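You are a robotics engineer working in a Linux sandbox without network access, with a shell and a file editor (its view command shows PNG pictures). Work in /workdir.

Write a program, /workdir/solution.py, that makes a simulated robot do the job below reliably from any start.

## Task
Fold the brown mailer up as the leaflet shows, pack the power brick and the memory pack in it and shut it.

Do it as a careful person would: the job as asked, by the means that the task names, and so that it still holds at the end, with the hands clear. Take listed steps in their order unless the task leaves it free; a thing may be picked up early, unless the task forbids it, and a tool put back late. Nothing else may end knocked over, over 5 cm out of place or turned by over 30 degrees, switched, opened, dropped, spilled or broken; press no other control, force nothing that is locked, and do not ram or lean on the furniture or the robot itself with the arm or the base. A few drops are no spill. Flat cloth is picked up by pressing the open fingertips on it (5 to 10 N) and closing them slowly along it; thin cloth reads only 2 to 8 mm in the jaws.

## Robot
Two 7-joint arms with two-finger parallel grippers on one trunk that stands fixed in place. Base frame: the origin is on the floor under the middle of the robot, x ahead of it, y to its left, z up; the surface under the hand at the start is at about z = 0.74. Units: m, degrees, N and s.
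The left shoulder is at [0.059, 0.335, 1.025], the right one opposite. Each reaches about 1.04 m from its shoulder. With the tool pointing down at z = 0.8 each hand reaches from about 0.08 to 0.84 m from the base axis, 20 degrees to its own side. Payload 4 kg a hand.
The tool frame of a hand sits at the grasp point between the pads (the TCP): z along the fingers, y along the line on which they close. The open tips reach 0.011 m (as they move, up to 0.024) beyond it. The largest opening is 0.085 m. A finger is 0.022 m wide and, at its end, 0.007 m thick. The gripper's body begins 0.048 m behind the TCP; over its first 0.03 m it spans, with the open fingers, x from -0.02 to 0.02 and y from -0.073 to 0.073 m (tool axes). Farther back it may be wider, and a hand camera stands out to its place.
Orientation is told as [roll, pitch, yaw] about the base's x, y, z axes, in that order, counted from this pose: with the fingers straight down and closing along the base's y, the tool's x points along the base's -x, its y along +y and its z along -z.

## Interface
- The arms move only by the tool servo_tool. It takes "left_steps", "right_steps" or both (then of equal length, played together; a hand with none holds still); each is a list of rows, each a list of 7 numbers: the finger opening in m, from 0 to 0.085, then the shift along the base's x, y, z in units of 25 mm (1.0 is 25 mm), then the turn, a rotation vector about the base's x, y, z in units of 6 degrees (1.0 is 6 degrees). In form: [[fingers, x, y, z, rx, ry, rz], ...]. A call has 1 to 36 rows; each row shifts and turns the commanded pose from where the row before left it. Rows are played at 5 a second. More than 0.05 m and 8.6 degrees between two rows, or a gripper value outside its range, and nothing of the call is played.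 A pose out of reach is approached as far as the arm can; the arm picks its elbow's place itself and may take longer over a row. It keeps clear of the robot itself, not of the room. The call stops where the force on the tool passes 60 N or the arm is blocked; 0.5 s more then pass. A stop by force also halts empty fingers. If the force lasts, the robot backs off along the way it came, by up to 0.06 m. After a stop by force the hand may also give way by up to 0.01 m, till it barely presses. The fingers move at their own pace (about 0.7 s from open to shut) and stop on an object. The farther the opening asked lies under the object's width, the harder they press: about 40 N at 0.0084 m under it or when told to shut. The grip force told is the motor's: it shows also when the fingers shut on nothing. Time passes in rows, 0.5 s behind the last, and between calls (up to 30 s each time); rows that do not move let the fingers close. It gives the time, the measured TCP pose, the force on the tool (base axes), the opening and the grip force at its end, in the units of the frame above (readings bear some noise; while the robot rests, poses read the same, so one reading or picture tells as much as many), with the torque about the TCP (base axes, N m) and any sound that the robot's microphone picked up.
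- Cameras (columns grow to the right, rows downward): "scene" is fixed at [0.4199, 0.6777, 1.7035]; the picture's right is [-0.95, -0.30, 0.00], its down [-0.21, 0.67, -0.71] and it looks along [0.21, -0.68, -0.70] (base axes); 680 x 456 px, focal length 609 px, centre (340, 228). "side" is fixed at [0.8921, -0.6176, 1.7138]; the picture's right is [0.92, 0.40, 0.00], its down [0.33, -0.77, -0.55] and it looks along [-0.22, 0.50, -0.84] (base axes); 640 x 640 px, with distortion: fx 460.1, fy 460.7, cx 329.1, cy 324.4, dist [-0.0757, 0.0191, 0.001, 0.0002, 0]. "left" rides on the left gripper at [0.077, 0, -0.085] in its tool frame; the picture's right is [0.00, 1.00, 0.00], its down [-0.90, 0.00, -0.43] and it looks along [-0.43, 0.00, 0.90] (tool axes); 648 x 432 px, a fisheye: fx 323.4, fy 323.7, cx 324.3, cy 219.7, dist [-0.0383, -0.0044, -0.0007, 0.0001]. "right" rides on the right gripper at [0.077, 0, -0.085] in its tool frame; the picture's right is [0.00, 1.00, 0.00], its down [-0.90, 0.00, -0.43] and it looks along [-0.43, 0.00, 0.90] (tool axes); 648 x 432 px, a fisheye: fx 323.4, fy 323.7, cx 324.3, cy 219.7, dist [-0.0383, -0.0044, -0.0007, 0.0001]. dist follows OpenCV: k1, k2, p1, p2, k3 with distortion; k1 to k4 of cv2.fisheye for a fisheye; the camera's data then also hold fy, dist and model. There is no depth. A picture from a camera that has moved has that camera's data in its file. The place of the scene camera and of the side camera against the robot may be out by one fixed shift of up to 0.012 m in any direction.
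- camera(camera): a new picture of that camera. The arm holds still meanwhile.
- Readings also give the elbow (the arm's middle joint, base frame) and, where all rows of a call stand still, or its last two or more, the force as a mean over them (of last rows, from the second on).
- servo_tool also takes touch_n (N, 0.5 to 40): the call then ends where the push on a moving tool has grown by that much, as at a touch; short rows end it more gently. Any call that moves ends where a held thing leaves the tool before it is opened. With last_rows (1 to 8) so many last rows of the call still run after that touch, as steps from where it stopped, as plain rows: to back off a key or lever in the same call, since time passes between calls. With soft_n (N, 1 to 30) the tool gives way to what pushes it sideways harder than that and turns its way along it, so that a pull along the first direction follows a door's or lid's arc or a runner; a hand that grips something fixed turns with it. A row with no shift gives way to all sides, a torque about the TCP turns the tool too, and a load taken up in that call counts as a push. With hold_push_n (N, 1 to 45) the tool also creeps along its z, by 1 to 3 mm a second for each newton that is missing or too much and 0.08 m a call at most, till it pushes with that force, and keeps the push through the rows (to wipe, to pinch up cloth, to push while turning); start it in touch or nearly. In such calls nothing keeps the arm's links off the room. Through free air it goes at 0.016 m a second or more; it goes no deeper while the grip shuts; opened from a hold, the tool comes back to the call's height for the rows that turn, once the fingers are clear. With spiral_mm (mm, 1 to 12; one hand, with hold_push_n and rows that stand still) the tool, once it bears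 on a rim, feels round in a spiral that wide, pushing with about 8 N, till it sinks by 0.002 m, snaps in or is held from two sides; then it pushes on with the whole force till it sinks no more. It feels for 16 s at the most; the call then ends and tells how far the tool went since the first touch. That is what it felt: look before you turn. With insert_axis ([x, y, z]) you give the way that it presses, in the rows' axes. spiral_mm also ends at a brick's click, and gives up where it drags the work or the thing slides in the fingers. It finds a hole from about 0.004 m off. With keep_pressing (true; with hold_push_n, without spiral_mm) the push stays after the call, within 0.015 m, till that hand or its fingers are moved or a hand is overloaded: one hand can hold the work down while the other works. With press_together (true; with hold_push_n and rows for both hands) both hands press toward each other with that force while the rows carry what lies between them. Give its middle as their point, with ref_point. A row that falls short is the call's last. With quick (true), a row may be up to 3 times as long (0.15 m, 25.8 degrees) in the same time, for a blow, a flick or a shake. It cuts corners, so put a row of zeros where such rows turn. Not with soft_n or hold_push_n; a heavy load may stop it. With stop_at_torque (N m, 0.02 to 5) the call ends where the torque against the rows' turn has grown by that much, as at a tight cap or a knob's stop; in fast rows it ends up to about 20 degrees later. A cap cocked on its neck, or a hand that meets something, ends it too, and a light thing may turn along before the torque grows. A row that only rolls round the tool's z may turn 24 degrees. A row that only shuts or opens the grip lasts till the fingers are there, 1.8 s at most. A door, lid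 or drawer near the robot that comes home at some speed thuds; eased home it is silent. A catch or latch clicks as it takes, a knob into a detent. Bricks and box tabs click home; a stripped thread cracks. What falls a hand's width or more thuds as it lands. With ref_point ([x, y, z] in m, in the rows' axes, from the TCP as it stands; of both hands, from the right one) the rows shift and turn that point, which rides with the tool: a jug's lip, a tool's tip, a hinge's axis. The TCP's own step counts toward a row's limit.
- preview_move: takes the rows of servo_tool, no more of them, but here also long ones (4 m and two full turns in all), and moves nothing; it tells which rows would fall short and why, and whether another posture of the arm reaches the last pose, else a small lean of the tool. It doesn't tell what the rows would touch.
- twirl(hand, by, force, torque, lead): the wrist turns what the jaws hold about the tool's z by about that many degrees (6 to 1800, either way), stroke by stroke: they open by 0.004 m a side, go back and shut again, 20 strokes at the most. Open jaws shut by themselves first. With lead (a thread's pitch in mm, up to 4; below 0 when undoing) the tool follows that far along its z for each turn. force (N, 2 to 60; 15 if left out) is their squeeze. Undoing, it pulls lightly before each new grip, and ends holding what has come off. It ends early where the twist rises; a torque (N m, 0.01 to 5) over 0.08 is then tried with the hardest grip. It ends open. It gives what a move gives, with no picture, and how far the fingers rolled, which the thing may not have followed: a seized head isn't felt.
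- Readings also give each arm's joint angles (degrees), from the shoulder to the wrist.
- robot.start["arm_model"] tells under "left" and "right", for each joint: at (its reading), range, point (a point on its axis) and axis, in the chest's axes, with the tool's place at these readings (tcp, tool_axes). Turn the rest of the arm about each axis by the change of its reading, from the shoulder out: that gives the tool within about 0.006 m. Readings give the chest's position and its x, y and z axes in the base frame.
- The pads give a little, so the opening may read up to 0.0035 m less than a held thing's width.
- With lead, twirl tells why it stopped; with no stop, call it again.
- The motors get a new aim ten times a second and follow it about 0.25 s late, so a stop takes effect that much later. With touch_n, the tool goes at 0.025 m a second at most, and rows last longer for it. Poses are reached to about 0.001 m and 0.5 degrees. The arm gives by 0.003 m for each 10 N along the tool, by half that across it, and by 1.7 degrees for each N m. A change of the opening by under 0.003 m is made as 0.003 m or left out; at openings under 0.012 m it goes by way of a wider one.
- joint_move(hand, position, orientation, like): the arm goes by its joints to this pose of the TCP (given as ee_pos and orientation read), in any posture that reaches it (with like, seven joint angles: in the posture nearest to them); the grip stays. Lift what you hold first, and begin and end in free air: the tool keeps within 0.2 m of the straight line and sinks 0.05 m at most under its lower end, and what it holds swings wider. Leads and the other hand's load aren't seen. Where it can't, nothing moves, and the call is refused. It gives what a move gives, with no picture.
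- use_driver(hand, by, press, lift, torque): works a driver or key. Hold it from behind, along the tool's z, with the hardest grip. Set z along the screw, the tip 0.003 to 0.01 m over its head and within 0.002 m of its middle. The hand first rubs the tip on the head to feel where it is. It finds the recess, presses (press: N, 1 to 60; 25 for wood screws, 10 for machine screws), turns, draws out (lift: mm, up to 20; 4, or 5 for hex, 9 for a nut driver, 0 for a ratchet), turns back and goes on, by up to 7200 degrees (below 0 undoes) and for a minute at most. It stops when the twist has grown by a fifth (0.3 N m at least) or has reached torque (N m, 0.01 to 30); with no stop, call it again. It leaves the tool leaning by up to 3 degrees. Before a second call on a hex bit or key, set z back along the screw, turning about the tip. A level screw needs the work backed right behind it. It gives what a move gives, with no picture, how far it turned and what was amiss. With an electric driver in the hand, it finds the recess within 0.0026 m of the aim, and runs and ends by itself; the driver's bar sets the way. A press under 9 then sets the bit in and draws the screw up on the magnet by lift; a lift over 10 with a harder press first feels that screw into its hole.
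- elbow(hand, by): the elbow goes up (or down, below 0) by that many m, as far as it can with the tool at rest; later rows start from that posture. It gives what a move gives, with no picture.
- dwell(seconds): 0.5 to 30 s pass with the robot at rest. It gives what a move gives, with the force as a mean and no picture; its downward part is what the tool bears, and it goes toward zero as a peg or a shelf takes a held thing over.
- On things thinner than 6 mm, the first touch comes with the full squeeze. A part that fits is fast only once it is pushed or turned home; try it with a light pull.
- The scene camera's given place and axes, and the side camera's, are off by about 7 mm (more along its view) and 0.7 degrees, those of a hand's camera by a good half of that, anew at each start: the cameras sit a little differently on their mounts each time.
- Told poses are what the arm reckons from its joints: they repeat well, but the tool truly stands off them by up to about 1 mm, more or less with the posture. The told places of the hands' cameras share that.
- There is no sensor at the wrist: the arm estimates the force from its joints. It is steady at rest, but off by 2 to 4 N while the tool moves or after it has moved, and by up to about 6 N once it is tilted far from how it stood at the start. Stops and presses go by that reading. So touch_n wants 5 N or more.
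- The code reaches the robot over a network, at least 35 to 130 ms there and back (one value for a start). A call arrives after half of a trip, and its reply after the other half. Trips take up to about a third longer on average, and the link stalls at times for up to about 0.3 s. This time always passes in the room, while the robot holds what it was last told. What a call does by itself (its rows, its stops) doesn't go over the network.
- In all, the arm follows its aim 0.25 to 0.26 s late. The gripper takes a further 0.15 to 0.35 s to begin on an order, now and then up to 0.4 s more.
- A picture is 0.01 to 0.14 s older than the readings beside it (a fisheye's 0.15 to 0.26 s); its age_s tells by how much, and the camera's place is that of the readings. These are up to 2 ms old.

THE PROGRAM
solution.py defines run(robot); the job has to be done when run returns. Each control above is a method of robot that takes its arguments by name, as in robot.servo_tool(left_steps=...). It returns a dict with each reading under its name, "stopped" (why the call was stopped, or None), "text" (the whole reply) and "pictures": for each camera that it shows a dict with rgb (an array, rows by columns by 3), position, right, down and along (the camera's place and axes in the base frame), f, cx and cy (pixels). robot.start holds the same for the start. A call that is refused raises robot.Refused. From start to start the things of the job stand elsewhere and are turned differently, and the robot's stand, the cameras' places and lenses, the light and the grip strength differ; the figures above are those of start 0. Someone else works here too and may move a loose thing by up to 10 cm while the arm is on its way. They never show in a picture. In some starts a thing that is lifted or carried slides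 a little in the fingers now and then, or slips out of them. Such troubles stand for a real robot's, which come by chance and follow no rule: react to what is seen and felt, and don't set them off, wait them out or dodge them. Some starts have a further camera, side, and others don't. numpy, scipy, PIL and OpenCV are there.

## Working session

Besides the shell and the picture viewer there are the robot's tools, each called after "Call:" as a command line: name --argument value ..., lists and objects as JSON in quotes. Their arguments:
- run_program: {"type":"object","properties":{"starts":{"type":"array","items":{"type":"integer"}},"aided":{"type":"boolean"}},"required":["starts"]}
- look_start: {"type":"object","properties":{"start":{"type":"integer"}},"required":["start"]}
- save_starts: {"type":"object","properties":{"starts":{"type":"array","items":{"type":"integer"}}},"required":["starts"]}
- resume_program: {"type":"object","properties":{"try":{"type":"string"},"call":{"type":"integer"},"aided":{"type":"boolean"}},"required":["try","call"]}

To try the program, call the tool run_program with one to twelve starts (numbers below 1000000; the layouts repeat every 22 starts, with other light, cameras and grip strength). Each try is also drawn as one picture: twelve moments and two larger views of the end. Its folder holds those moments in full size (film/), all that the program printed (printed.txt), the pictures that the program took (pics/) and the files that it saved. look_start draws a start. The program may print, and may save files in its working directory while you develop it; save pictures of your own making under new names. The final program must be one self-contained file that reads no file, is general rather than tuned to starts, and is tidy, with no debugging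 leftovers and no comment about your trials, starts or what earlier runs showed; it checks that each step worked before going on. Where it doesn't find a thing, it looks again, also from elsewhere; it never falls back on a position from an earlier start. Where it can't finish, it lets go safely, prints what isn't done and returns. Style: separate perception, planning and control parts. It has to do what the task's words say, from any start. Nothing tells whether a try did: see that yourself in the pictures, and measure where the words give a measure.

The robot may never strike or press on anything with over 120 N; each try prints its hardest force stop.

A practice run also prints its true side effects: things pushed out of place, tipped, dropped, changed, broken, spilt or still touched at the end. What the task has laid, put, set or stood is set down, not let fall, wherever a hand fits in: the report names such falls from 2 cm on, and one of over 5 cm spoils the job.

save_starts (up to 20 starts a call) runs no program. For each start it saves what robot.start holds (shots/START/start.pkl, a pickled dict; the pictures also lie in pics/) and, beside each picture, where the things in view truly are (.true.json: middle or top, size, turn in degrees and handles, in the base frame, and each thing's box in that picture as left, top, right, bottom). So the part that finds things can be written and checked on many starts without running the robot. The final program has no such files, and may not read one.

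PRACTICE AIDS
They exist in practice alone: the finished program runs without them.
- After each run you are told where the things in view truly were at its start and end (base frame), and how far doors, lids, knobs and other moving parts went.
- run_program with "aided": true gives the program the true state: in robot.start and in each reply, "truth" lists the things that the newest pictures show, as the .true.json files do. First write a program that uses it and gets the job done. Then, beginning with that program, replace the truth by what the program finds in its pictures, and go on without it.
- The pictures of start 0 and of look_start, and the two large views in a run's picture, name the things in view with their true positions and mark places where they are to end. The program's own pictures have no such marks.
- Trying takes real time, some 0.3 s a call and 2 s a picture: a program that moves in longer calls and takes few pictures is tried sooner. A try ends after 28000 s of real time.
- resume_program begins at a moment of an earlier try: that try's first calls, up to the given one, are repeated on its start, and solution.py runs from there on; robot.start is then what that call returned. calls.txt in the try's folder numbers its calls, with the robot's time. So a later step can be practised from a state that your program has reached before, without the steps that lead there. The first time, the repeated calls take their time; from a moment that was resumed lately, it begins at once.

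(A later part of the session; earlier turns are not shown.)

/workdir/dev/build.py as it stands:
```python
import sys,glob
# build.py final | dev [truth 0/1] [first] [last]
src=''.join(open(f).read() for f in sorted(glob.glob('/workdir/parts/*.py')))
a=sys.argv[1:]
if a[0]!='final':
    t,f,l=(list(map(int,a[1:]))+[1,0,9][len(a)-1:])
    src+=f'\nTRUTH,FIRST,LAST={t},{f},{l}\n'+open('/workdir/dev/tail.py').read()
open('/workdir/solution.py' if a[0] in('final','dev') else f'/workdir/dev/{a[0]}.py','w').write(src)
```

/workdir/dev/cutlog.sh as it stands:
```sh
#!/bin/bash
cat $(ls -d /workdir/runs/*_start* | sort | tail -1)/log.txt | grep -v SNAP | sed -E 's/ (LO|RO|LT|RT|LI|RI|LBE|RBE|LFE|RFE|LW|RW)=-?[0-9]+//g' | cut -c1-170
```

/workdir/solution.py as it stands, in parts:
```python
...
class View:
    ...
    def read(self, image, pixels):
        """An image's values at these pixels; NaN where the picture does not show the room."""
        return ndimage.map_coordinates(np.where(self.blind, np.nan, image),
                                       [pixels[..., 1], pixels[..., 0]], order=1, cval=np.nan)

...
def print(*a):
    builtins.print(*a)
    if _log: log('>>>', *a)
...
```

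Call:
resume_program --try "094_start145" --call 397 --aided true

```text
start 145: the program ran to its end; ended at 1063 s after 23 calls; force stops 0; side effects: none; picture: runs/101_start145/film.png
truly, at the start (base frame, m): brown mailer middle [0.566, 0.066, 0.741], turned -131.0 degrees; power brick middle [0.646, 0.382, 0.752], turned -108.0 degrees; brown mailer inside top [0.569, 0.064, 0.743], turned -131.0 degrees; memory pack middle [0.813, -0.275, 0.749], turned -63.0 degrees; brown mailer left front ear middle [0.579, 0.224, 0.741], turned to -0.0 degrees (shut 90.0, open 0.0); brown mailer front wall middle [0.494, 0.129, 0.741], turned to 0.0 degrees (shut 90.0, open 0.0); brown mailer left outer wall middle [0.656, 0.17, 0.741], turned to 0.0 degrees (shut 90.0, open 0.0); brown mailer left wall top middle [0.681, 0.198, 0.741], turned to 0.0 degrees (shut 90.0, open 0.0); brown mailer left inner wall middle [0.705, 0.226, 0.741], turned to 0.0 degrees (shut 90.0, open 0.0); brown mailer right front ear middle [0.411, 0.032, 0.741], turned to -0.0 degrees (shut 90.0, open 0.0); brown mailer left back ear middle [0.721, 0.101, 0.741], turned to 0.0 degrees (shut 90.0, open 0.0); brown mailer right outer wall middle [0.476, -0.037, 0.741], turned to 0.0 degrees (shut 90.0, open 0.0); brown mailer back wall middle [0.638, 0.003, 0.741], turned to -0.0 degrees (shut 90.0, open 0.0); brown mailer right wall top middle [0.451, -0.065, 0.741], turned to 0.0 degrees (shut 90.0, open 0.0)
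truly, at the end (base frame, m): brown mailer middle [0.558, 0.04, 0.741], turned -89.0 degrees; power brick middle [0.564, 0.057, 0.755], turned 1.0 degrees; brown mailer inside top [0.562, 0.04, 0.743], turned -89.0 degrees; memory pack middle [0.57, -0.012, 0.752], turned 7.0 degrees; brown mailer right wall top middle [0.561, -0.06, 0.809], turned to 92.2 degrees (shut 90.0, open 0.0); brown mailer left wall top middle [0.556, 0.14, 0.809], turned to 92.6 degrees (shut 90.0, open 0.0); brown mailer right front ear middle [0.526, -0.061, 0.775], turned to 89.5 degrees (shut 90.0, open 0.0); brown mailer left front ear middle [0.521, 0.139, 0.775], turned to 89.5 degrees (shut 90.0, open 0.0); brown mailer right outer wall middle [0.561, -0.064, 0.776], turned to 89.6 degrees (shut 90.0, open 0.0); brown mailer left outer wall middle [0.555, 0.143, 0.776], turned to 89.6 degrees (shut 90.0, open 0.0); brown mailer right lid wing middle [0.561, -0.051, 0.782], turned to 92.4 degrees (shut 90.0, open 0.0); brown mailer left lid wing middle [0.556, 0.131, 0.782], turned to 90.7 degrees (shut 90.0, open 0.0); brown mailer right inner wall middle [0.561, -0.057, 0.776], turned to 87.1 degrees (shut 90.0, open 0.0); brown mailer left inner wall middle [0.556, 0.136, 0.776], turned to 86.8 degrees (shut 90.0, open 0.0); brown mailer left back ear middle [0.589, 0.141, 0.774], turned to 89.6 degrees (shut 90.0, open 0.0); brown mailer right back ear middle [0.594, -0.059, 0.774], turned to 89.6 degrees (shut 90.0, open 0.0)
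truly, parts that move: brown mailer left front ear turns from 90 (shut) to 0 (open) degrees: -0 at the start, -1.8 to 147.1 on the way, 89.5 at the end; brown mailer front wall turns from 90 (shut) to 0 (open) degrees: 0 at the start, 0 to 135.3 on the way, 89.2 at the end; brown mailer left outer wall turns from 90 (shut) to 0 (open) degrees: 0 at the start, -0.1 to 90.4 on the way, 89.6 at the end; brown mailer left wall top turns from 90 (shut) to 0 (open) degrees: 0 at the start, 0 to 99.2 on the way, 92.6 at the end; brown mailer left inner wall turns from 90 (shut) to 0 (open) degrees: 0 at the start, 0 to 108.5 on the way, 86.8 at the end; brown mailer right front ear turns from 90 (shut) to 0 (open) degrees: -0 at the start, -1.8 to 149.8 on the way, 89.5 at the end; brown mailer left back ear turns from 90 (shut) to 0 (open) degrees: 0 at the start, -3.6 to 150.9 on the way, 89.6 at the end; brown mailer right outer wall turns from 90 (shut) to 0 (open) degrees: 0 at the start, 0 to 93.2 on the way, 89.6 at the end
```

```bash
cd /workdir; bash dev/cutlog.sh
```

```text
TRUE (558.0,40.0,-88.0) flap=62
[4] 1018s servo L21(-110,-16,81) f[3,-1,1] g0 e376 | (557.8,39.9,-88.3) front=91 back=89 flap=62
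[5] 1020s servo L6(-110,-15,66) f[2,-3,12] g0 e379 | 
[6] 1021s servo L4(-109,-15,66) f[1,-6,27] g0 e383 | 
[7] 1022s servo L3(-110,-15,66) f[2,-1,24] g0 e384 | 
[9] 1028s servo R23(-1,67,219) f[1,2,1] g42 e-152 | (558.0,39.9,-88.2)
[10] 1036s servo R36(-2,-24,103) f[1,-3,8] g43 e-132 | (558.3,39.9,-88.1) back=91 lid=56 flap=118
[11] 1037s servo R3(-2,-28,96) f[1,1,3] g44 e-124 | lid=62 flap=116
   ! stopped in row 3 (right hand): the held thing left the tool; the commanded pose is now the measured one
[12] 1038s servo L3(-110,-15,66) f[4,-4,26] g0 e390 | 
[13] 1039s servo R2(-2,-29,94) f[-1,-1,5] g44 e-122 | lid=63 flap=115
[14] 1041s servo R5(-1,-51,86) f[-1,3,1] g42 e-141 | (558.3,40.0,-88.0) front=89 lid=75 flap=101
[15] 1043s servo R5(-1,-56,63) f[1,1,2] g42 e-146 | lid=91 flap=88
[16] 1048s dwell | (557.7,39.6,-89.0)
[17] 1050s servo R7(-1,-56,187) f[1,-1,-1] g41 e-180 | (558.2,39.7,-88.5) flap=89
[18] 1051s servo L4(-112,-14,85) f[1,0,0] g0 e386 | 
[19] 1052s servo L3(-111,-15,165) f[2,0,0] g0 e375 | (557.7,39.6,-89.0)
[20] 1057s servo L23(-231,-45,270) f[1,1,1] g0 e358 |
[21] 1063s servo R25(228,-53,269) f[1,0,0] g0 e-331 | (558.0,39.7,-89.0)
  look (558.0,39.7,-89.0) front=89 back=91 lid=91 flap=89 q0.99 ERR [-0.1 +1.5 +0.2] lid+7
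```

```bash
cd /workdir && python dev/build.py final && awk 'length>100{print FILENAME": "FNR}' solution.py; python -B -c "import ast,sys; ast.parse(open('solution.py').read()); import solution; print('ok')"; diff dev/solution_094.py solution.py
```

```text
ok
875a876,881
> class Unwedged(NamedTuple):
>     """Check that nothing pries the open jaws farther apart."""
> 
>     hand: str
> 
> 
1514,1515c1520,1524
< def plan_lid(mailer, opening=50, radius=37, tuck=122):
<     """The front finger keeps the flap tucked while the rear one brings the lid down."""
---
> def plan_lid(mailer, opening=42, radius=29, tuck=127):
>     """The front finger keeps the flap tucked while the rear one brings the lid down.
> 
>     The jaws are narrow enough for the front fingertip to stay well clear of the flap's free edge.
>     """
1535c1544
<     if edge_y > -66 and edge_z < 60:
---
>     if lid > 80 or edge_y > -66 and edge_z < 60:
1542,1544c1551,1554
<                  *[on_flap(angle, tuck) for angle in np.linspace(min(lid + 6, 55), 65, 9)],
<                  on_flap(69, tuck - 6), stride=6, settle=1),
<             move("right", on_lid(-18, 96, 22), on_lid(-30, 93, 16), stride=6)]
---
>                  *[on_flap(angle, np.interp(angle, (20, 55), (tuck - 13, tuck)))
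>                    for angle in np.linspace(min(lid + 6, 55), 65, 9)],
>                  on_flap(69, tuck - 6), stride=6, settle=1), Unwedged("right"),
>             move("right", on_lid(-23, 97, 22), on_lid(-31, 93, 16), stride=6)]
1775a1786,1788
>         elif isinstance(step, Unwedged):
>             if self.measured(step.hand).opening > self.aims[step.hand].opening + 7:
>                 raise Trouble(f"card is wedged in the {step.hand} hand")
```

Call:
run_program --starts '[148,149,150,151,152,153,154,155,156,157,158,159]'

```text
start 148: the program ran to its end; ended at 1015 s after 403 calls; force stops 0; side effects: none; picture: runs/102_start148/film.png
truly, at the start (base frame, m): brown mailer middle [0.599, 0.003, 0.741], turned -94.0 degrees; power brick middle [0.735, 0.278, 0.752], turned -146.0 degrees; brown mailer inside top [0.603, 0.003, 0.743], turned -94.0 degrees; memory pack middle [0.802, -0.39, 0.749], turned 58.0 degrees
truly, at the end (base frame, m): brown mailer middle [0.555, 0.038, 0.741], turned -90.0 degrees; power brick middle [0.565, 0.056, 0.755], turned 180.0 degrees; brown mailer inside top [0.559, 0.038, 0.743], turned -90.0 degrees; memory pack middle [0.568, -0.015, 0.752], turned 5.0 degrees; brown mailer right wall top middle [0.556, -0.063, 0.809], turned to 92.6 degrees (shut 90.0, open 0.0); brown mailer left wall top middle [0.555, 0.138, 0.809], turned to 91.6 degrees (shut 90.0, open 0.0); brown mailer left front ear middle [0.521, 0.138, 0.775], turned to 89.5 degrees (shut 90.0, open 0.0); brown mailer right outer wall middle [0.556, -0.066, 0.776], turned to 89.6 degrees (shut 90.0, open 0.0); brown mailer left outer wall middle [0.555, 0.141, 0.776], turned to 89.6 degrees (shut 90.0, open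 0.0); brown mailer right lid wing middle [0.556, -0.053, 0.782], turned to 93.3 degrees (shut 90.0, open 0.0); brown mailer left lid wing middle [0.556, 0.129, 0.782], turned to 91.5 degrees (shut 90.0, open 0.0); brown mailer right inner wall middle [0.556, -0.059, 0.776], turned to 86.8 degrees (shut 90.0, open 0.0); brown mailer left inner wall middle [0.555, 0.134, 0.776], turned to 87.8 degrees (shut 90.0, open 0.0); brown mailer right back ear middle [0.589, -0.062, 0.774], turned to 89.6 degrees (shut 90.0, open 0.0); brown mailer left back ear middle [0.589, 0.138, 0.774], turned to 89.6 degrees (shut 90.0, open 0.0); brown mailer lid middle [0.556, 0.038, 0.807], turned to 90.9 degrees (shut 90.0, open 0.0)
truly, parts that move: brown mailer right front ear turns from 90 (shut) to 0 (open) degrees: -0 at the start, -2.4 to 148.3 on the way, 89.5 at the end; brown mailer right inner wall turns from 90 (shut) to 0 (open) degrees: 0 at the start, 0 to 104 on the way, 86.8 at the end; brown mailer right wall top turns from 90 (shut) to 0 (open) degrees: 0 at the start, 0 to 98.7 on the way, 92.6 at the end; brown mailer left front ear turns from 90 (shut) to 0 (open) degrees: -0 at the start, -2.4 to 147.1 on the way, 89.5 at the end; brown mailer right outer wall turns from 90 (shut) to 0 (open) degrees: 0 at the start, 0 to 93.4 on the way, 89.6 at the end; brown mailer left inner wall turns from 90 (shut) to 0 (open) degrees: 0 at the start, 0 to 109.7 on the way, 87.8 at the end; brown mailer left wall top turns from 90 (shut) to 0 (open) degrees: 0 at the start, 0 to 98.9 on the way, 91.6 at the end; brown mailer left outer wall turns from 90 (shut) to 0 (open) degrees: 0 at the start, -0.1 to 90.4 on the way, 89.6 at the end
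The mailer is folded, packed and shut.

start 149: the program ran to its end; ended at 1066 s after 422 calls; force stops 0; side effects: none; picture: runs/102_start149/film.png
truly, at the start (base frame, m): brown mailer middle [0.517, 0.004, 0.741], turned -100.0 degrees; power brick middle [0.593, 0.294, 0.752], turned -24.0 degrees; brown mailer inside top [0.521, 0.004, 0.743], turned -100.0 degrees; memory pack middle [0.592, -0.272, 0.749], turned -140.0 degrees; brown mailer right wall top middle [0.488, -0.168, 0.741], turned to 0.0 degrees (shut 90.0, open 0.0); brown mailer right inner wall middle [0.481, -0.204, 0.741], turned to 0.0 degrees (shut 90.0, open 0.0); brown mailer right outer wall middle [0.494, -0.131, 0.741], turned to 0.0 degrees (shut 90.0, open 0.0); brown mailer right back ear middle [0.589, -0.137, 0.741], turned to 0.0 degrees (shut 90.0, open 0.0); brown mailer right front ear middle [0.403, -0.105, 0.741], turned to -0.0 degrees (shut 90.0, open 0.0); brown mailer right lid wing middle [0.685, -0.144, 0.741], turned to 0.0 degrees (shut 90.0, open 0.0); brown mailer left inner wall middle [0.553, 0.213, 0.741], turned to 0.0 degrees (shut 90.0, open 0.0); brown mailer left wall top middle [0.547, 0.177, 0.741], turned to 0.0 degrees (shut 90.0, open 0.0); brown mailer left front ear middle [0.446, 0.146, 0.741], turned to -0.0 degrees (shut 90.0, open 0.0); brown mailer left outer wall middle [0.541, 0.14, 0.741], turned to 0.0 degrees (shut 90.0, open 0.0); brown mailer back wall middle [0.612, -0.012, 0.741], turned to -0.0 degrees (shut 90.0, open 0.0); brown mailer front wall middle [0.424, 0.02, 0.741], turned to 0.0 degrees (shut 90.0, open 0.0)
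truly, at the end (base frame, m): brown mailer middle [0.556, 0.032, 0.741], turned -91.0 degrees; power brick middle [0.561, 0.05, 0.755], turned -2.0 degrees; brown mailer inside top [0.56, 0.032, 0.743], turned -91.0 degrees; memory pack middle [0.562, -0.021, 0.752], turned 3.0 degrees; brown mailer right wall top middle [0.554, -0.068, 0.809], turned to 91.3 degrees (shut 90.0, open 0.0); brown mailer left wall top middle [0.557, 0.132, 0.809], turned to 91.3 degrees (shut 90.0, open 0.0); brown mailer right front ear middle [0.52, -0.068, 0.775], turned to 89.5 degrees (shut 90.0, open 0.0); brown mailer left front ear middle [0.523, 0.133, 0.775], turned to 89.5 degrees (shut 90.0, open 0.0); brown mailer right outer wall middle [0.554, -0.072, 0.776], turned to 89.6 degrees (shut 90.0, open 0.0); brown mailer right lid wing middle [0.555, -0.059, 0.782], turned to 92.1 degrees (shut 90.0, open 0.0); brown mailer left lid wing middle [0.558, 0.124, 0.782], turned to 90.2 degrees (shut 90.0, open 0.0); brown mailer left outer wall middle [0.557, 0.135, 0.776], turned to 89.6 degrees (shut 90.0, open 0.0); brown mailer right inner wall middle [0.554, -0.064, 0.776], turned to 88.0 degrees (shut 90.0, open 0.0); brown mailer left inner wall middle [0.557, 0.128, 0.776], turned to 88.1 degrees (shut 90.0, open 0.0); brown mailer right back ear middle [0.587, -0.069, 0.774], turned to 89.6 degrees (shut 90.0, open 0.0); brown mailer left back ear middle [0.591, 0.131, 0.774], turned to 89.6 degrees (shut 90.0, open 0.0)
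truly, parts that move: brown mailer right wall top turns from 90 (shut) to 0 (open) degrees: 0 at the start, 0 to 98.1 on the way, 91.3 at the end; brown mailer right inner wall turns from 90 (shut) to 0 (open) degrees: 0 at the start, 0 to 109.7 on the way, 88 at the end; brown mailer right outer wall turns from 90 (shut) to 0 (open) degrees: 0 at the start, 0 to 93.4 on the way, 89.6 at the end; brown mailer right back ear turns from 90 (shut) to 0 (open) degrees: 0 at the start, -1.1 to 145.7 on the way, 89.6 at the end; brown mailer right front ear turns from 90 (shut) to 0 (open) degrees: -0 at the start, -1 to 150.8 on the way, 89.5 at the end; brown mailer right lid wing turns from 90 (shut) to 0 (open) degrees: 0 at the start, 0 to 157.8 on the way, 92.1 at the end; brown mailer left inner wall turns from 90 (shut) to 0 (open) degrees: 0 at the start, 0 to 108.9 on the way, 88.1 at the end; brown mailer left wall top turns from 90 (shut) to 0 (open) degrees: 0 at the start, 0 to 98.6 on the way, 91.3 at the end
The mailer is folded, packed and shut.

start 150: the program ran to its end; ended at 1074 s after 431 calls; force stops 0; side effects: none; picture: runs/102_start150/film.png
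truly, at the start (base frame, m): brown mailer middle [0.581, 0.081, 0.741], turned -106.0 degrees; power brick middle [0.745, 0.293, 0.752], turned -119.0 degrees; brown mailer inside top [0.585, 0.08, 0.743], turned -106.0 degrees; memory pack middle [0.661, -0.227, 0.749], turned -15.0 degrees; brown mailer left front ear middle [0.526, 0.229, 0.741], turned to -0.0 degrees (shut 90.0, open 0.0); brown mailer left outer wall middle [0.619, 0.213, 0.741], turned to 0.0 degrees (shut 90.0, open 0.0); brown mailer left wall top middle [0.629, 0.249, 0.741], turned to 0.0 degrees (shut 90.0, open 0.0); brown mailer front wall middle [0.49, 0.107, 0.741], turned to 0.0 degrees (shut 90.0, open 0.0); brown mailer left inner wall middle [0.64, 0.284, 0.741], turned to 0.0 degrees (shut 90.0, open 0.0); brown mailer right inner wall middle [0.523, -0.123, 0.741], turned to 0.0 degrees (shut 90.0, open 0.0); brown mailer right wall top middle [0.533, -0.087, 0.741], turned to 0.0 degrees (shut 90.0, open 0.0); brown mailer right front ear middle [0.456, -0.016, 0.741], turned to -0.0 degrees (shut 90.0, open 0.0); brown mailer right outer wall middle [0.543, -0.051, 0.741], turned to 0.0 degrees (shut 90.0, open 0.0); brown mailer left back ear middle [0.707, 0.177, 0.741], turned to 0.0 degrees (shut 90.0, open 0.0); brown mailer back wall middle [0.673, 0.054, 0.741], turned to -0.0 degrees (shut 90.0, open 0.0); brown mailer right back ear middle [0.637, -0.068, 0.741], turned to 0.0 degrees (shut 90.0, open 0.0)
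truly, at the end (base frame, m): brown mailer middle [0.551, 0.035, 0.741], turned -89.0 degrees; power brick middle [0.558, 0.053, 0.755], turned -177.0 degrees; brown mailer inside top [0.555, 0.035, 0.743], turned -89.0 degrees; memory pack middle [0.561, -0.019, 0.752], turned 3.0 degrees; brown mailer right wall top middle [0.553, -0.065, 0.809], turned to 92.6 degrees (shut 90.0, open 0.0); brown mailer left wall top middle [0.549, 0.136, 0.809], turned to 92.5 degrees (shut 90.0, open 0.0); brown mailer right front ear middle [0.519, -0.065, 0.775], turned to 89.5 degrees (shut 90.0, open 0.0); brown mailer left front ear middle [0.515, 0.135, 0.775], turned to 89.5 degrees (shut 90.0, open 0.0); brown mailer right outer wall middle [0.553, -0.068, 0.776], turned to 89.6 degrees (shut 90.0, open 0.0); brown mailer right lid wing middle [0.554, -0.056, 0.782], turned to 90.7 degrees (shut 90.0, open 0.0); brown mailer left outer wall middle [0.549, 0.139, 0.776], turned to 89.6 degrees (shut 90.0, open 0.0); brown mailer left lid wing middle [0.55, 0.127, 0.782], turned to 90.6 degrees (shut 90.0, open 0.0); brown mailer right inner wall middle [0.553, -0.061, 0.776], turned to 86.8 degrees (shut 90.0, open 0.0); brown mailer left inner wall middle [0.549, 0.132, 0.776], turned to 86.9 degrees (shut 90.0, open 0.0); brown mailer right back ear middle [0.586, -0.064, 0.774], turned to 89.6 degrees (shut 90.0, open 0.0); brown mailer left back ear middle [0.583, 0.136, 0.774], turned to 89.6 degrees (shut 90.0, open 0.0)
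truly, parts that move: brown mailer left front ear turns from 90 (shut) to 0 (open) degrees: -0 at the start, -2.1 to 149.4 on the way, 89.5 at the end; brown mailer left outer wall turns from 90 (shut) to 0 (open) degrees: 0 at the start, -0.1 to 90.4 on the way, 89.6 at the end; brown mailer left wall top turns from 90 (shut) to 0 (open) degrees: 0 at the start, 0 to 98.3 on the way, 92.5 at the end; brown mailer front wall turns from 90 (shut) to 0 (open) degrees: 0 at the start, 0 to 135.4 on the way, 89.2 at the end; brown mailer left inner wall turns from 90 (shut) to 0 (open) degrees: 0 at the start, 0 to 109.5 on the way, 86.9 at the end; brown mailer right inner wall turns from 90 (shut) to 0 (open) degrees: 0 at the start, 0 to 109.3 on the way, 86.8 at the end; brown mailer right wall top turns from 90 (shut) to 0 (open) degrees: 0 at the start, 0 to 98.4 on the way, 92.6 at the end; brown mailer right front ear turns from 90 (shut) to 0 (open) degrees: -0 at the start, -2.1 to 148 on the way, 89.5 at the end
Trying again: the left hand does not hold what it should
The mailer is folded, packed and shut.

start 151: the program ran to its end; ended at 1100 s after 446 calls; force stops 0; side effects: none; picture: runs/102_start151/film.png
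truly, at the start (base frame, m): brown mailer middle [0.557, 0.024, 0.741], turned -20.0 degrees; power brick middle [0.594, 0.449, 0.752], turned -85.0 degrees; brown mailer inside top [0.559, 0.027, 0.743], turned -20.0 degrees; memory pack middle [0.584, -0.245, 0.749], turned 134.0 degrees; brown mailer front wall middle [0.525, -0.066, 0.741], turned to 0.0 degrees (shut 90.0, open 0.0); brown mailer left lid wing middle [0.512, 0.242, 0.741], turned to 0.0 degrees (shut 90.0, open 0.0); brown mailer right front ear middle [0.645, -0.108, 0.741], turned to -0.0 degrees (shut 90.0, open 0.0); brown mailer tuck flap middle [0.653, 0.287, 0.741], turned to -0.0 degrees (shut 90.0, open 0.0); brown mailer left front ear middle [0.405, -0.021, 0.741], turned to -0.0 degrees (shut 90.0, open 0.0); brown mailer lid middle [0.622, 0.202, 0.741], turned to -0.0 degrees (shut 90.0, open 0.0); brown mailer left back ear middle [0.47, 0.156, 0.741], turned to 0.0 degrees (shut 90.0, open 0.0); brown mailer right outer wall middle [0.686, -0.023, 0.741], turned to 0.0 degrees (shut 90.0, open 0.0); brown mailer back wall middle [0.59, 0.114, 0.741], turned to -0.0 degrees (shut 90.0, open 0.0); brown mailer right wall top middle [0.721, -0.036, 0.741], turned to 0.0 degrees (shut 90.0, open 0.0); brown mailer left outer wall middle [0.428, 0.071, 0.741], turned to 0.0 degrees (shut 90.0, open 0.0); brown mailer right inner wall middle [0.756, -0.049, 0.741], turned to 0.0 degrees (shut 90.0, open 0.0)
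truly, at the end (base frame, m): brown mailer middle [0.55, 0.033, 0.741], turned -90.0 degrees; power brick middle [0.555, 0.05, 0.755], turned 0.0 degrees; brown mailer inside top [0.554, 0.033, 0.743], turned -90.0 degrees; memory pack middle [0.562, -0.022, 0.752], turned -176.0 degrees; brown mailer right wall top middle [0.549, -0.067, 0.809], turned to 92.0 degrees (shut 90.0, open 0.0); brown mailer left wall top middle [0.55, 0.134, 0.809], turned to 92.9 degrees (shut 90.0, open 0.0); brown mailer right front ear middle [0.515, -0.066, 0.775], turned to 89.5 degrees (shut 90.0, open 0.0); brown mailer left front ear middle [0.516, 0.134, 0.775], turned to 89.5 degrees (shut 90.0, open 0.0); brown mailer right outer wall middle [0.549, -0.07, 0.776], turned to 89.6 degrees (shut 90.0, open 0.0); brown mailer right lid wing middle [0.55, -0.058, 0.782], turned to 91.7 degrees (shut 90.0, open 0.0); brown mailer left outer wall middle [0.55, 0.137, 0.776], turned to 89.6 degrees (shut 90.0, open 0.0); brown mailer left lid wing middle [0.551, 0.125, 0.782], turned to 91.6 degrees (shut 90.0, open 0.0); brown mailer right inner wall middle [0.549, -0.063, 0.776], turned to 87.4 degrees (shut 90.0, open 0.0); brown mailer left inner wall middle [0.55, 0.13, 0.776], turned to 86.5 degrees (shut 90.0, open 0.0); brown mailer right back ear middle [0.582, -0.067, 0.774], turned to 89.6 degrees (shut 90.0, open 0.0); brown mailer left back ear middle [0.583, 0.133, 0.774], turned to 89.6 degrees (shut 90.0, open 0.0)
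truly, parts that move: brown mailer front wall turns from 90 (shut) to 0 (open) degrees: 0 at the start, -0.1 to 135.9 on the way, 89.2 at the end; brown mailer left lid wing turns from 90 (shut) to 0 (open) degrees: 0 at the start, -1 to 158.1 on the way, 91.6 at the end; brown mailer right front ear turns from 90 (shut) to 0 (open) degrees: -0 at the start, -2.9 to 146.2 on the way, 89.5 at the end; brown mailer tuck flap turns from 90 (shut) to 0 (open) degrees: -0 at the start, -0 to 118.4 on the way, 88.6 at the end; brown mailer left front ear turns from 90 (shut) to 0 (open) degrees: -0 at the start, -2.9 to 150.5 on the way, 89.5 at the end; brown mailer lid turns from 90 (shut) to 0 (open) degrees: -0 at the start, -3 to 91.1 on the way, 91.1 at the end; brown mailer left back ear turns from 90 (shut) to 0 (open) degrees: 0 at the start, -3.4 to 151.9 on the way, 89.6 at the end; brown mailer right outer wall turns from 90 (shut) to 0 (open) degrees: 0 at the start, 0 to 93.3 on the way, 89.6 at the end
The mailer is folded, packed and shut.

start 152: the program ran to its end; ended at 1118 s after 436 calls; force stops 0; side effects: none; picture: runs/102_start152/film.png
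truly, at the start (base frame, m): brown mailer middle [0.601, -0.012, 0.741], turned -99.0 degrees; power brick middle [0.654, 0.311, 0.752], turned 150.0 degrees; brown mailer inside top [0.605, -0.012, 0.743], turned -99.0 degrees; memory pack middle [0.761, -0.362, 0.749], turned -40.0 degrees; brown mailer right inner wall middle [0.569, -0.221, 0.741], turned to 0.0 degrees (shut 90.0, open 0.0); brown mailer right wall top middle [0.575, -0.184, 0.741], turned to 0.0 degrees (shut 90.0, open 0.0); brown mailer right outer wall middle [0.58, -0.148, 0.741], turned to 0.0 degrees (shut 90.0, open 0.0); brown mailer right front ear middle [0.489, -0.123, 0.741], turned to -0.0 degrees (shut 90.0, open 0.0); brown mailer left front ear middle [0.527, 0.129, 0.741], turned to -0.0 degrees (shut 90.0, open 0.0); brown mailer right back ear middle [0.675, -0.152, 0.741], turned to 0.0 degrees (shut 90.0, open 0.0); brown mailer left inner wall middle [0.633, 0.198, 0.741], turned to 0.0 degrees (shut 90.0, open 0.0); brown mailer left wall top middle [0.628, 0.161, 0.741], turned to 0.0 degrees (shut 90.0, open 0.0); brown mailer left outer wall middle [0.622, 0.124, 0.741], turned to 0.0 degrees (shut 90.0, open 0.0); brown mailer right lid wing middle [0.771, -0.156, 0.741], turned to 0.0 degrees (shut 90.0, open 0.0); brown mailer front wall middle [0.507, 0.003, 0.741], turned to 0.0 degrees (shut 90.0, open 0.0); brown mailer left back ear middle [0.713, 0.1, 0.741], turned to 0.0 degrees (shut 90.0, open 0.0)
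truly, at the end (base frame, m): brown mailer middle [0.554, 0.034, 0.741], turned -88.0 degrees; power brick middle [0.559, 0.049, 0.755], turned -178.0 degrees; brown mailer inside top [0.558, 0.034, 0.743], turned -88.0 degrees; memory pack middle [0.565, -0.018, 0.752], turned 7.0 degrees; brown mailer left wall top middle [0.55, 0.134, 0.809], turned to 92.9 degrees (shut 90.0, open 0.0); brown mailer right wall top middle [0.557, -0.066, 0.809], turned to 92.4 degrees (shut 90.0, open 0.0); brown mailer left front ear middle [0.516, 0.133, 0.775], turned to 89.5 degrees (shut 90.0, open 0.0); brown mailer left outer wall middle [0.55, 0.138, 0.776], turned to 89.6 degrees (shut 90.0, open 0.0); brown mailer left lid wing middle [0.551, 0.126, 0.782], turned to 91.3 degrees (shut 90.0, open 0.0); brown mailer right outer wall middle [0.557, -0.069, 0.776], turned to 89.6 degrees (shut 90.0, open 0.0); brown mailer right lid wing middle [0.557, -0.057, 0.782], turned to 91.5 degrees (shut 90.0, open 0.0); brown mailer left inner wall middle [0.55, 0.131, 0.776], turned to 86.5 degrees (shut 90.0, open 0.0); brown mailer right inner wall middle [0.557, -0.062, 0.776], turned to 87.0 degrees (shut 90.0, open 0.0); brown mailer left back ear middle [0.583, 0.135, 0.774], turned to 89.6 degrees (shut 90.0, open 0.0); brown mailer right back ear middle [0.59, -0.065, 0.774], turned to 89.6 degrees (shut 90.0, open 0.0); brown mailer lid middle [0.554, 0.034, 0.807], turned to 91.1 degrees (shut 90.0, open 0.0)
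truly, parts that move: brown mailer right inner wall turns from 90 (shut) to 0 (open) degrees: 0 at the start, 0 to 108.7 on the way, 87 at the end; brown mailer right wall top turns from 90 (shut) to 0 (open) degrees: 0 at the start, 0 to 98.5 on the way, 92.4 at the end; brown mailer right outer wall turns from 90 (shut) to 0 (open) degrees: 0 at the start, -0.5 to 93.1 on the way, 89.6 at the end; brown mailer right front ear turns from 90 (shut) to 0 (open) degrees: -0 at the start, -1.3 to 149.1 on the way, 89.5 at the end; brown mailer left front ear turns from 90 (shut) to 0 (open) degrees: -0 at the start, -1.1 to 151.7 on the way, 89.5 at the end; brown mailer right back ear turns from 90 (shut) to 0 (open) degrees: 0 at the start, -1 to 144.7 on the way, 89.6 at the end; brown mailer left inner wall turns from 90 (shut) to 0 (open) degrees: 0 at the start, 0 to 108.8 on the way, 86.5 at the end; brown mailer left wall top turns from 90 (shut) to 0 (open) degrees: 0 at the start, 0 to 99.3 on the way, 92.9 at the end
The mailer is folded, packed and shut.

start 153: the program ran to its end; ended at 1039 s after 410 calls; force stops 0; side effects: none; picture: runs/102_start153/film.png
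truly, at the start (base frame, m): brown mailer middle [0.496, 0.019, 0.741], turned -93.0 degrees; power brick middle [0.784, 0.239, 0.752], turned 166.0 degrees; brown mailer inside top [0.5, 0.019, 0.743], turned -93.0 degrees; memory pack middle [0.706, -0.375, 0.749], turned 33.0 degrees; brown mailer right inner wall middle [0.485, -0.192, 0.741], turned to 0.0 degrees (shut 90.0, open 0.0); brown mailer right wall top middle [0.487, -0.156, 0.741], turned to 0.0 degrees (shut 90.0, open 0.0); brown mailer right outer wall middle [0.489, -0.118, 0.741], turned to 0.0 degrees (shut 90.0, open 0.0); brown mailer right back ear middle [0.583, -0.113, 0.741], turned to 0.0 degrees (shut 90.0, open 0.0); brown mailer right front ear middle [0.395, -0.104, 0.741], turned to -0.0 degrees (shut 90.0, open 0.0); brown mailer right lid wing middle [0.68, -0.108, 0.741], turned to 0.0 degrees (shut 90.0, open 0.0); brown mailer back wall middle [0.591, 0.014, 0.741], turned to -0.0 degrees (shut 90.0, open 0.0); brown mailer front wall middle [0.401, 0.024, 0.741], turned to 0.0 degrees (shut 90.0, open 0.0); brown mailer lid middle [0.685, 0.01, 0.741], turned to -0.0 degrees (shut 90.0, open 0.0); brown mailer tuck flap middle [0.775, 0.005, 0.741], turned to -0.0 degrees (shut 90.0, open 0.0); brown mailer left back ear middle [0.596, 0.142, 0.741], turned to 0.0 degrees (shut 90.0, open 0.0); brown mailer left outer wall middle [0.503, 0.156, 0.741], turned to 0.0 degrees (shut 90.0, open 0.0)
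truly, at the end (base frame, m): brown mailer middle [0.554, 0.034, 0.741], turned -88.0 degrees; power brick middle [0.561, 0.051, 0.755], turned -177.0 degrees; brown mailer inside top [0.558, 0.034, 0.743], turned -88.0 degrees; memory pack middle [0.568, -0.019, 0.752], turned 9.0 degrees; brown mailer left wall top middle [0.55, 0.134, 0.809], turned to 92.7 degrees (shut 90.0, open 0.0); brown mailer right wall top middle [0.558, -0.066, 0.809], turned to 92.1 degrees (shut 90.0, open 0.0); brown mailer left front ear middle [0.516, 0.133, 0.775], turned to 89.5 degrees (shut 90.0, open 0.0); brown mailer left outer wall middle [0.55, 0.138, 0.776], turned to 89.6 degrees (shut 90.0, open 0.0); brown mailer left lid wing middle [0.552, 0.126, 0.782], turned to 90.7 degrees (shut 90.0, open 0.0); brown mailer right outer wall middle [0.558, -0.069, 0.776], turned to 89.6 degrees (shut 90.0, open 0.0); brown mailer right lid wing middle [0.558, -0.057, 0.782], turned to 91.4 degrees (shut 90.0, open 0.0); brown mailer left inner wall middle [0.551, 0.131, 0.776], turned to 86.7 degrees (shut 90.0, open 0.0); brown mailer right inner wall middle [0.558, -0.062, 0.776], turned to 87.3 degrees (shut 90.0, open 0.0); brown mailer left back ear middle [0.584, 0.136, 0.774], turned to 89.6 degrees (shut 90.0, open 0.0); brown mailer right back ear middle [0.591, -0.065, 0.774], turned to 89.6 degrees (shut 90.0, open 0.0); brown mailer lid middle [0.555, 0.034, 0.807], turned to 91.1 degrees (shut 90.0, open 0.0)
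truly, parts that move: brown mailer right inner wall turns from 90 (shut) to 0 (open) degrees: 0 at the start, 0 to 109 on the way, 87.3 at the end; brown mailer right wall top turns from 90 (shut) to 0 (open) degrees: 0 at the start, 0 to 98.7 on the way, 92.1 at the end; brown mailer right outer wall turns from 90 (shut) to 0 (open) degrees: 0 at the start, 0 to 93.3 on the way, 89.6 at the end; brown mailer right back ear turns from 90 (shut) to 0 (open) degrees: 0 at the start, -1.1 to 146.1 on the way, 89.6 at the end; brown mailer right front ear turns from 90 (shut) to 0 (open) degrees: -0 at the start, -1.5 to 149.8 on the way, 89.5 at the end; brown mailer right lid wing turns from 90 (shut) to 0 (open) degrees: 0 at the start, 0 to 157.9 on the way, 91.4 at the end; brown mailer back wall turns from 90 (shut) to 0 (open) degrees: -0 at the start, -0 to 137 on the way, 91.1 at the end; brown mailer front wall turns from 90 (shut) to 0 (open) degrees: 0 at the start, 0 to 135.1 on the way, 89.3 at the end
The mailer is folded, packed and shut.

start 154: the program ran to its end; ended at 1164 s after 461 calls; force stops 0; side effects: none; picture: runs/102_start154/film.png
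truly, at the start (base frame, m): brown mailer middle [0.594, -0.115, 0.741], turned -87.0 degrees; power brick middle [0.768, 0.203, 0.752], turned 158.0 degrees; brown mailer inside top [0.598, -0.114, 0.743], turned -87.0 degrees; memory pack middle [0.815, -0.488, 0.749], turned 138.0 degrees; brown mailer right inner wall middle [0.604, -0.326, 0.741], turned to 0.0 degrees (shut 90.0, open 0.0); brown mailer right wall top middle [0.602, -0.289, 0.741], turned to 0.0 degrees (shut 90.0, open 0.0); brown mailer right front ear middle [0.506, -0.246, 0.741], turned to -0.0 degrees (shut 90.0, open 0.0); brown mailer right outer wall middle [0.6, -0.252, 0.741], turned to 0.0 degrees (shut 90.0, open 0.0); brown mailer right back ear middle [0.694, -0.238, 0.741], turned to 0.0 degrees (shut 90.0, open 0.0); brown mailer front wall middle [0.499, -0.119, 0.741], turned to 0.0 degrees (shut 90.0, open 0.0); brown mailer right lid wing middle [0.789, -0.223, 0.741], turned to 0.0 degrees (shut 90.0, open 0.0); brown mailer back wall middle [0.69, -0.11, 0.741], turned to -0.0 degrees (shut 90.0, open 0.0)
truly, at the end (base frame, m): brown mailer middle [0.561, 0.033, 0.741], turned -90.0 degrees; power brick middle [0.569, 0.052, 0.755], turned 180.0 degrees; memory pack middle [0.572, -0.019, 0.752], turned -175.0 degrees; brown mailer right wall top middle [0.56, -0.067, 0.809], turned to 92.8 degrees (shut 90.0, open 0.0); brown mailer left wall top middle [0.562, 0.133, 0.809], turned to 92.9 degrees (shut 90.0, open 0.0); brown mailer right front ear middle [0.526, -0.067, 0.775], turned to 89.5 degrees (shut 90.0, open 0.0); brown mailer right outer wall middle [0.56, -0.071, 0.776], turned to 89.6 degrees (shut 90.0, open 0.0); brown mailer right lid wing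 middle [0.561, -0.058, 0.782], turned to 91.8 degrees (shut 90.0, open 0.0); brown mailer left outer wall middle [0.562, 0.136, 0.776], turned to 89.6 degrees (shut 90.0, open 0.0); brown mailer left lid wing middle [0.563, 0.125, 0.782], turned to 89.1 degrees (shut 90.0, open 0.0); brown mailer right inner wall middle [0.56, -0.063, 0.776], turned to 86.6 degrees (shut 90.0, open 0.0); brown mailer left inner wall middle [0.562, 0.129, 0.776], turned to 86.5 degrees (shut 90.0, open 0.0); brown mailer right back ear middle [0.594, -0.067, 0.774], turned to 89.6 degrees (shut 90.0, open 0.0); brown mailer left back ear middle [0.595, 0.133, 0.774], turned to 89.6 degrees (shut 90.0, open 0.0); brown mailer lid middle [0.562, 0.033, 0.807], turned to 91.1 degrees (shut 90.0, open 0.0); brown mailer front wall middle [0.499, 0.033, 0.775], turned to 89.3 degrees (shut 90.0, open 0.0)
truly, parts that move: brown mailer right inner wall turns from 90 (shut) to 0 (open) degrees: 0 at the start, 0 to 109.1 on the way, 86.6 at the end; brown mailer right wall top turns from 90 (shut) to 0 (open) degrees: 0 at the start, 0 to 98.6 on the way, 92.8 at the end; brown mailer right front ear turns from 90 (shut) to 0 (open) degrees: -0 at the start, -0.7 to 152.6 on the way, 89.5 at the end; brown mailer right outer wall turns from 90 (shut) to 0 (open) degrees: 0 at the start, 0 to 93.4 on the way, 89.6 at the end; brown mailer right back ear turns from 90 (shut) to 0 (open) degrees: 0 at the start, -1.1 to 146.6 on the way, 89.6 at the end; brown mailer front wall turns from 90 (shut) to 0 (open) degrees: 0 at the start, 0 to 134.5 on the way, 89.3 at the end; brown mailer right lid wing turns from 90 (shut) to 0 (open) degrees: 0 at the start, 0 to 159 on the way, 91.8 at the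 end; brown mailer back wall turns from 90 (shut) to 0 (open) degrees: -0 at the start, -0 to 137 on the way, 91 at the end
Trying again: the left hand does not hold what it should
Stopped: the lid and the flap did not stay folded. Not done: shutting the lid.

start 155: the program ran to its end; ended at 1013 s after 408 calls; force stops 0; side effects: none; picture: runs/102_start155/film.png
truly, at the start (base frame, m): brown mailer middle [0.55, -0.066, 0.741], turned -75.0 degrees; power brick middle [0.713, 0.189, 0.752], turned -178.0 degrees; brown mailer inside top [0.554, -0.065, 0.743], turned -75.0 degrees; memory pack middle [0.787, -0.255, 0.749], turned 170.0 degrees; brown mailer left inner wall middle [0.494, 0.138, 0.741], turned to 0.0 degrees (shut 90.0, open 0.0); brown mailer left wall top middle [0.504, 0.103, 0.741], turned to 0.0 degrees (shut 90.0, open 0.0); brown mailer left outer wall middle [0.514, 0.067, 0.741], turned to 0.0 degrees (shut 90.0, open 0.0); brown mailer left back ear middle [0.607, 0.082, 0.741], turned to 0.0 degrees (shut 90.0, open 0.0); brown mailer right front ear middle [0.492, -0.214, 0.741], turned to -0.0 degrees (shut 90.0, open 0.0); brown mailer left front ear middle [0.426, 0.032, 0.741], turned to -0.0 degrees (shut 90.0, open 0.0); brown mailer right outer wall middle [0.586, -0.199, 0.741], turned to 0.0 degrees (shut 90.0, open 0.0); brown mailer right wall top middle [0.596, -0.235, 0.741], turned to 0.0 degrees (shut 90.0, open 0.0); brown mailer right inner wall middle [0.605, -0.27, 0.741], turned to 0.0 degrees (shut 90.0, open 0.0); brown mailer left lid wing middle [0.703, 0.097, 0.741], turned to 0.0 degrees (shut 90.0, open 0.0); brown mailer front wall middle [0.458, -0.091, 0.741], turned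 to 0.0 degrees (shut 90.0, open 0.0); brown mailer right back ear middle [0.674, -0.164, 0.741], turned to 0.0 degrees (shut 90.0, open 0.0)
truly, at the end (base frame, m): brown mailer middle [0.556, 0.035, 0.741], turned -89.0 degrees; power brick middle [0.561, 0.052, 0.755], turned 1.0 degrees; brown mailer inside top [0.56, 0.035, 0.743], turned -89.0 degrees; memory pack middle [0.567, -0.019, 0.752], turned -175.0 degrees; brown mailer right wall top middle [0.557, -0.065, 0.809], turned to 92.0 degrees (shut 90.0, open 0.0); brown mailer left wall top middle [0.555, 0.135, 0.809], turned to 92.4 degrees (shut 90.0, open 0.0); brown mailer right front ear middle [0.523, -0.065, 0.775], turned to 89.5 degrees (shut 90.0, open 0.0); brown mailer left front ear middle [0.521, 0.135, 0.775], turned to 89.5 degrees (shut 90.0, open 0.0); brown mailer right outer wall middle [0.557, -0.068, 0.776], turned to 89.6 degrees (shut 90.0, open 0.0); brown mailer right lid wing middle [0.558, -0.056, 0.782], turned to 91.1 degrees (shut 90.0, open 0.0); brown mailer left outer wall middle [0.555, 0.139, 0.776], turned to 89.6 degrees (shut 90.0, open 0.0); brown mailer left lid wing middle [0.556, 0.126, 0.782], turned to 92.1 degrees (shut 90.0, open 0.0); brown mailer right inner wall middle [0.557, -0.061, 0.776], turned to 87.4 degrees (shut 90.0, open 0.0); brown mailer left inner wall middle [0.555, 0.131, 0.776], turned to 87.0 degrees (shut 90.0, open 0.0); brown mailer left back ear middle [0.588, 0.136, 0.774], turned to 89.6 degrees (shut 90.0, open 0.0); brown mailer lid middle [0.556, 0.035, 0.807], turned to 90.9 degrees (shut 90.0, open 0.0)
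truly, parts that move: brown mailer left inner wall turns from 90 (shut) to 0 (open) degrees: 0 at the start, 0 to 108.7 on the way, 87 at the end; brown mailer left wall top turns from 90 (shut) to 0 (open) degrees: 0 at the start, 0 to 98.9 on the way, 92.4 at the end; brown mailer left outer wall turns from 90 (shut) to 0 (open) degrees: 0 at the start, -0.1 to 90.4 on the way, 89.6 at the end; brown mailer left back ear turns from 90 (shut) to 0 (open) degrees: 0 at the start, -3.7 to 152.6 on the way, 89.6 at the end; brown mailer right front ear turns from 90 (shut) to 0 (open) degrees: -0 at the start, -1.8 to 148.8 on the way, 89.5 at the end; brown mailer left front ear turns from 90 (shut) to 0 (open) degrees: -0 at the start, -1.8 to 147.9 on the way, 89.5 at the end; brown mailer right outer wall turns from 90 (shut) to 0 (open) degrees: 0 at the start, 0 to 93.4 on the way, 89.6 at the end; brown mailer right wall top turns from 90 (shut) to 0 (open) degrees: 0 at the start, 0 to 98 on the way, 92 at the end
The mailer is folded, packed and shut.

start 156: the program ran to its end; ended at 1068 s after 432 calls; force stops 0; side effects: none; picture: runs/102_start156/film.png
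truly, at the start (base frame, m): brown mailer middle [0.588, 0.089, 0.741], turned -107.0 degrees; power brick middle [0.812, 0.339, 0.752], turned 128.0 degrees; brown mailer inside top [0.591, 0.088, 0.743], turned -107.0 degrees; memory pack middle [0.64, -0.186, 0.749], turned 153.0 degrees; brown mailer left front ear middle [0.534, 0.238, 0.741], turned to -0.0 degrees (shut 90.0, open 0.0); brown mailer right inner wall middle [0.526, -0.114, 0.741], turned to 0.0 degrees (shut 90.0, open 0.0); brown mailer right wall top middle [0.537, -0.079, 0.741], turned to 0.0 degrees (shut 90.0, open 0.0); brown mailer right outer wall middle [0.548, -0.043, 0.741], turned to 0.0 degrees (shut 90.0, open 0.0); brown mailer front wall middle [0.496, 0.116, 0.741], turned to 0.0 degrees (shut 90.0, open 0.0); brown mailer right back ear middle [0.641, -0.061, 0.741], turned to 0.0 degrees (shut 90.0, open 0.0); brown mailer left outer wall middle [0.627, 0.22, 0.741], turned to 0.0 degrees (shut 90.0, open 0.0); brown mailer right front ear middle [0.46, -0.006, 0.741], turned to -0.0 degrees (shut 90.0, open 0.0); brown mailer left wall top middle [0.638, 0.256, 0.741], turned to 0.0 degrees (shut 90.0, open 0.0); brown mailer left inner wall middle [0.649, 0.291, 0.741], turned to 0.0 degrees (shut 90.0, open 0.0); brown mailer right lid wing middle [0.735, -0.079, 0.741], turned to 0.0 degrees (shut 90.0, open 0.0); brown mailer left back ear middle [0.715, 0.183, 0.741], turned to 0.0 degrees (shut 90.0, open 0.0)
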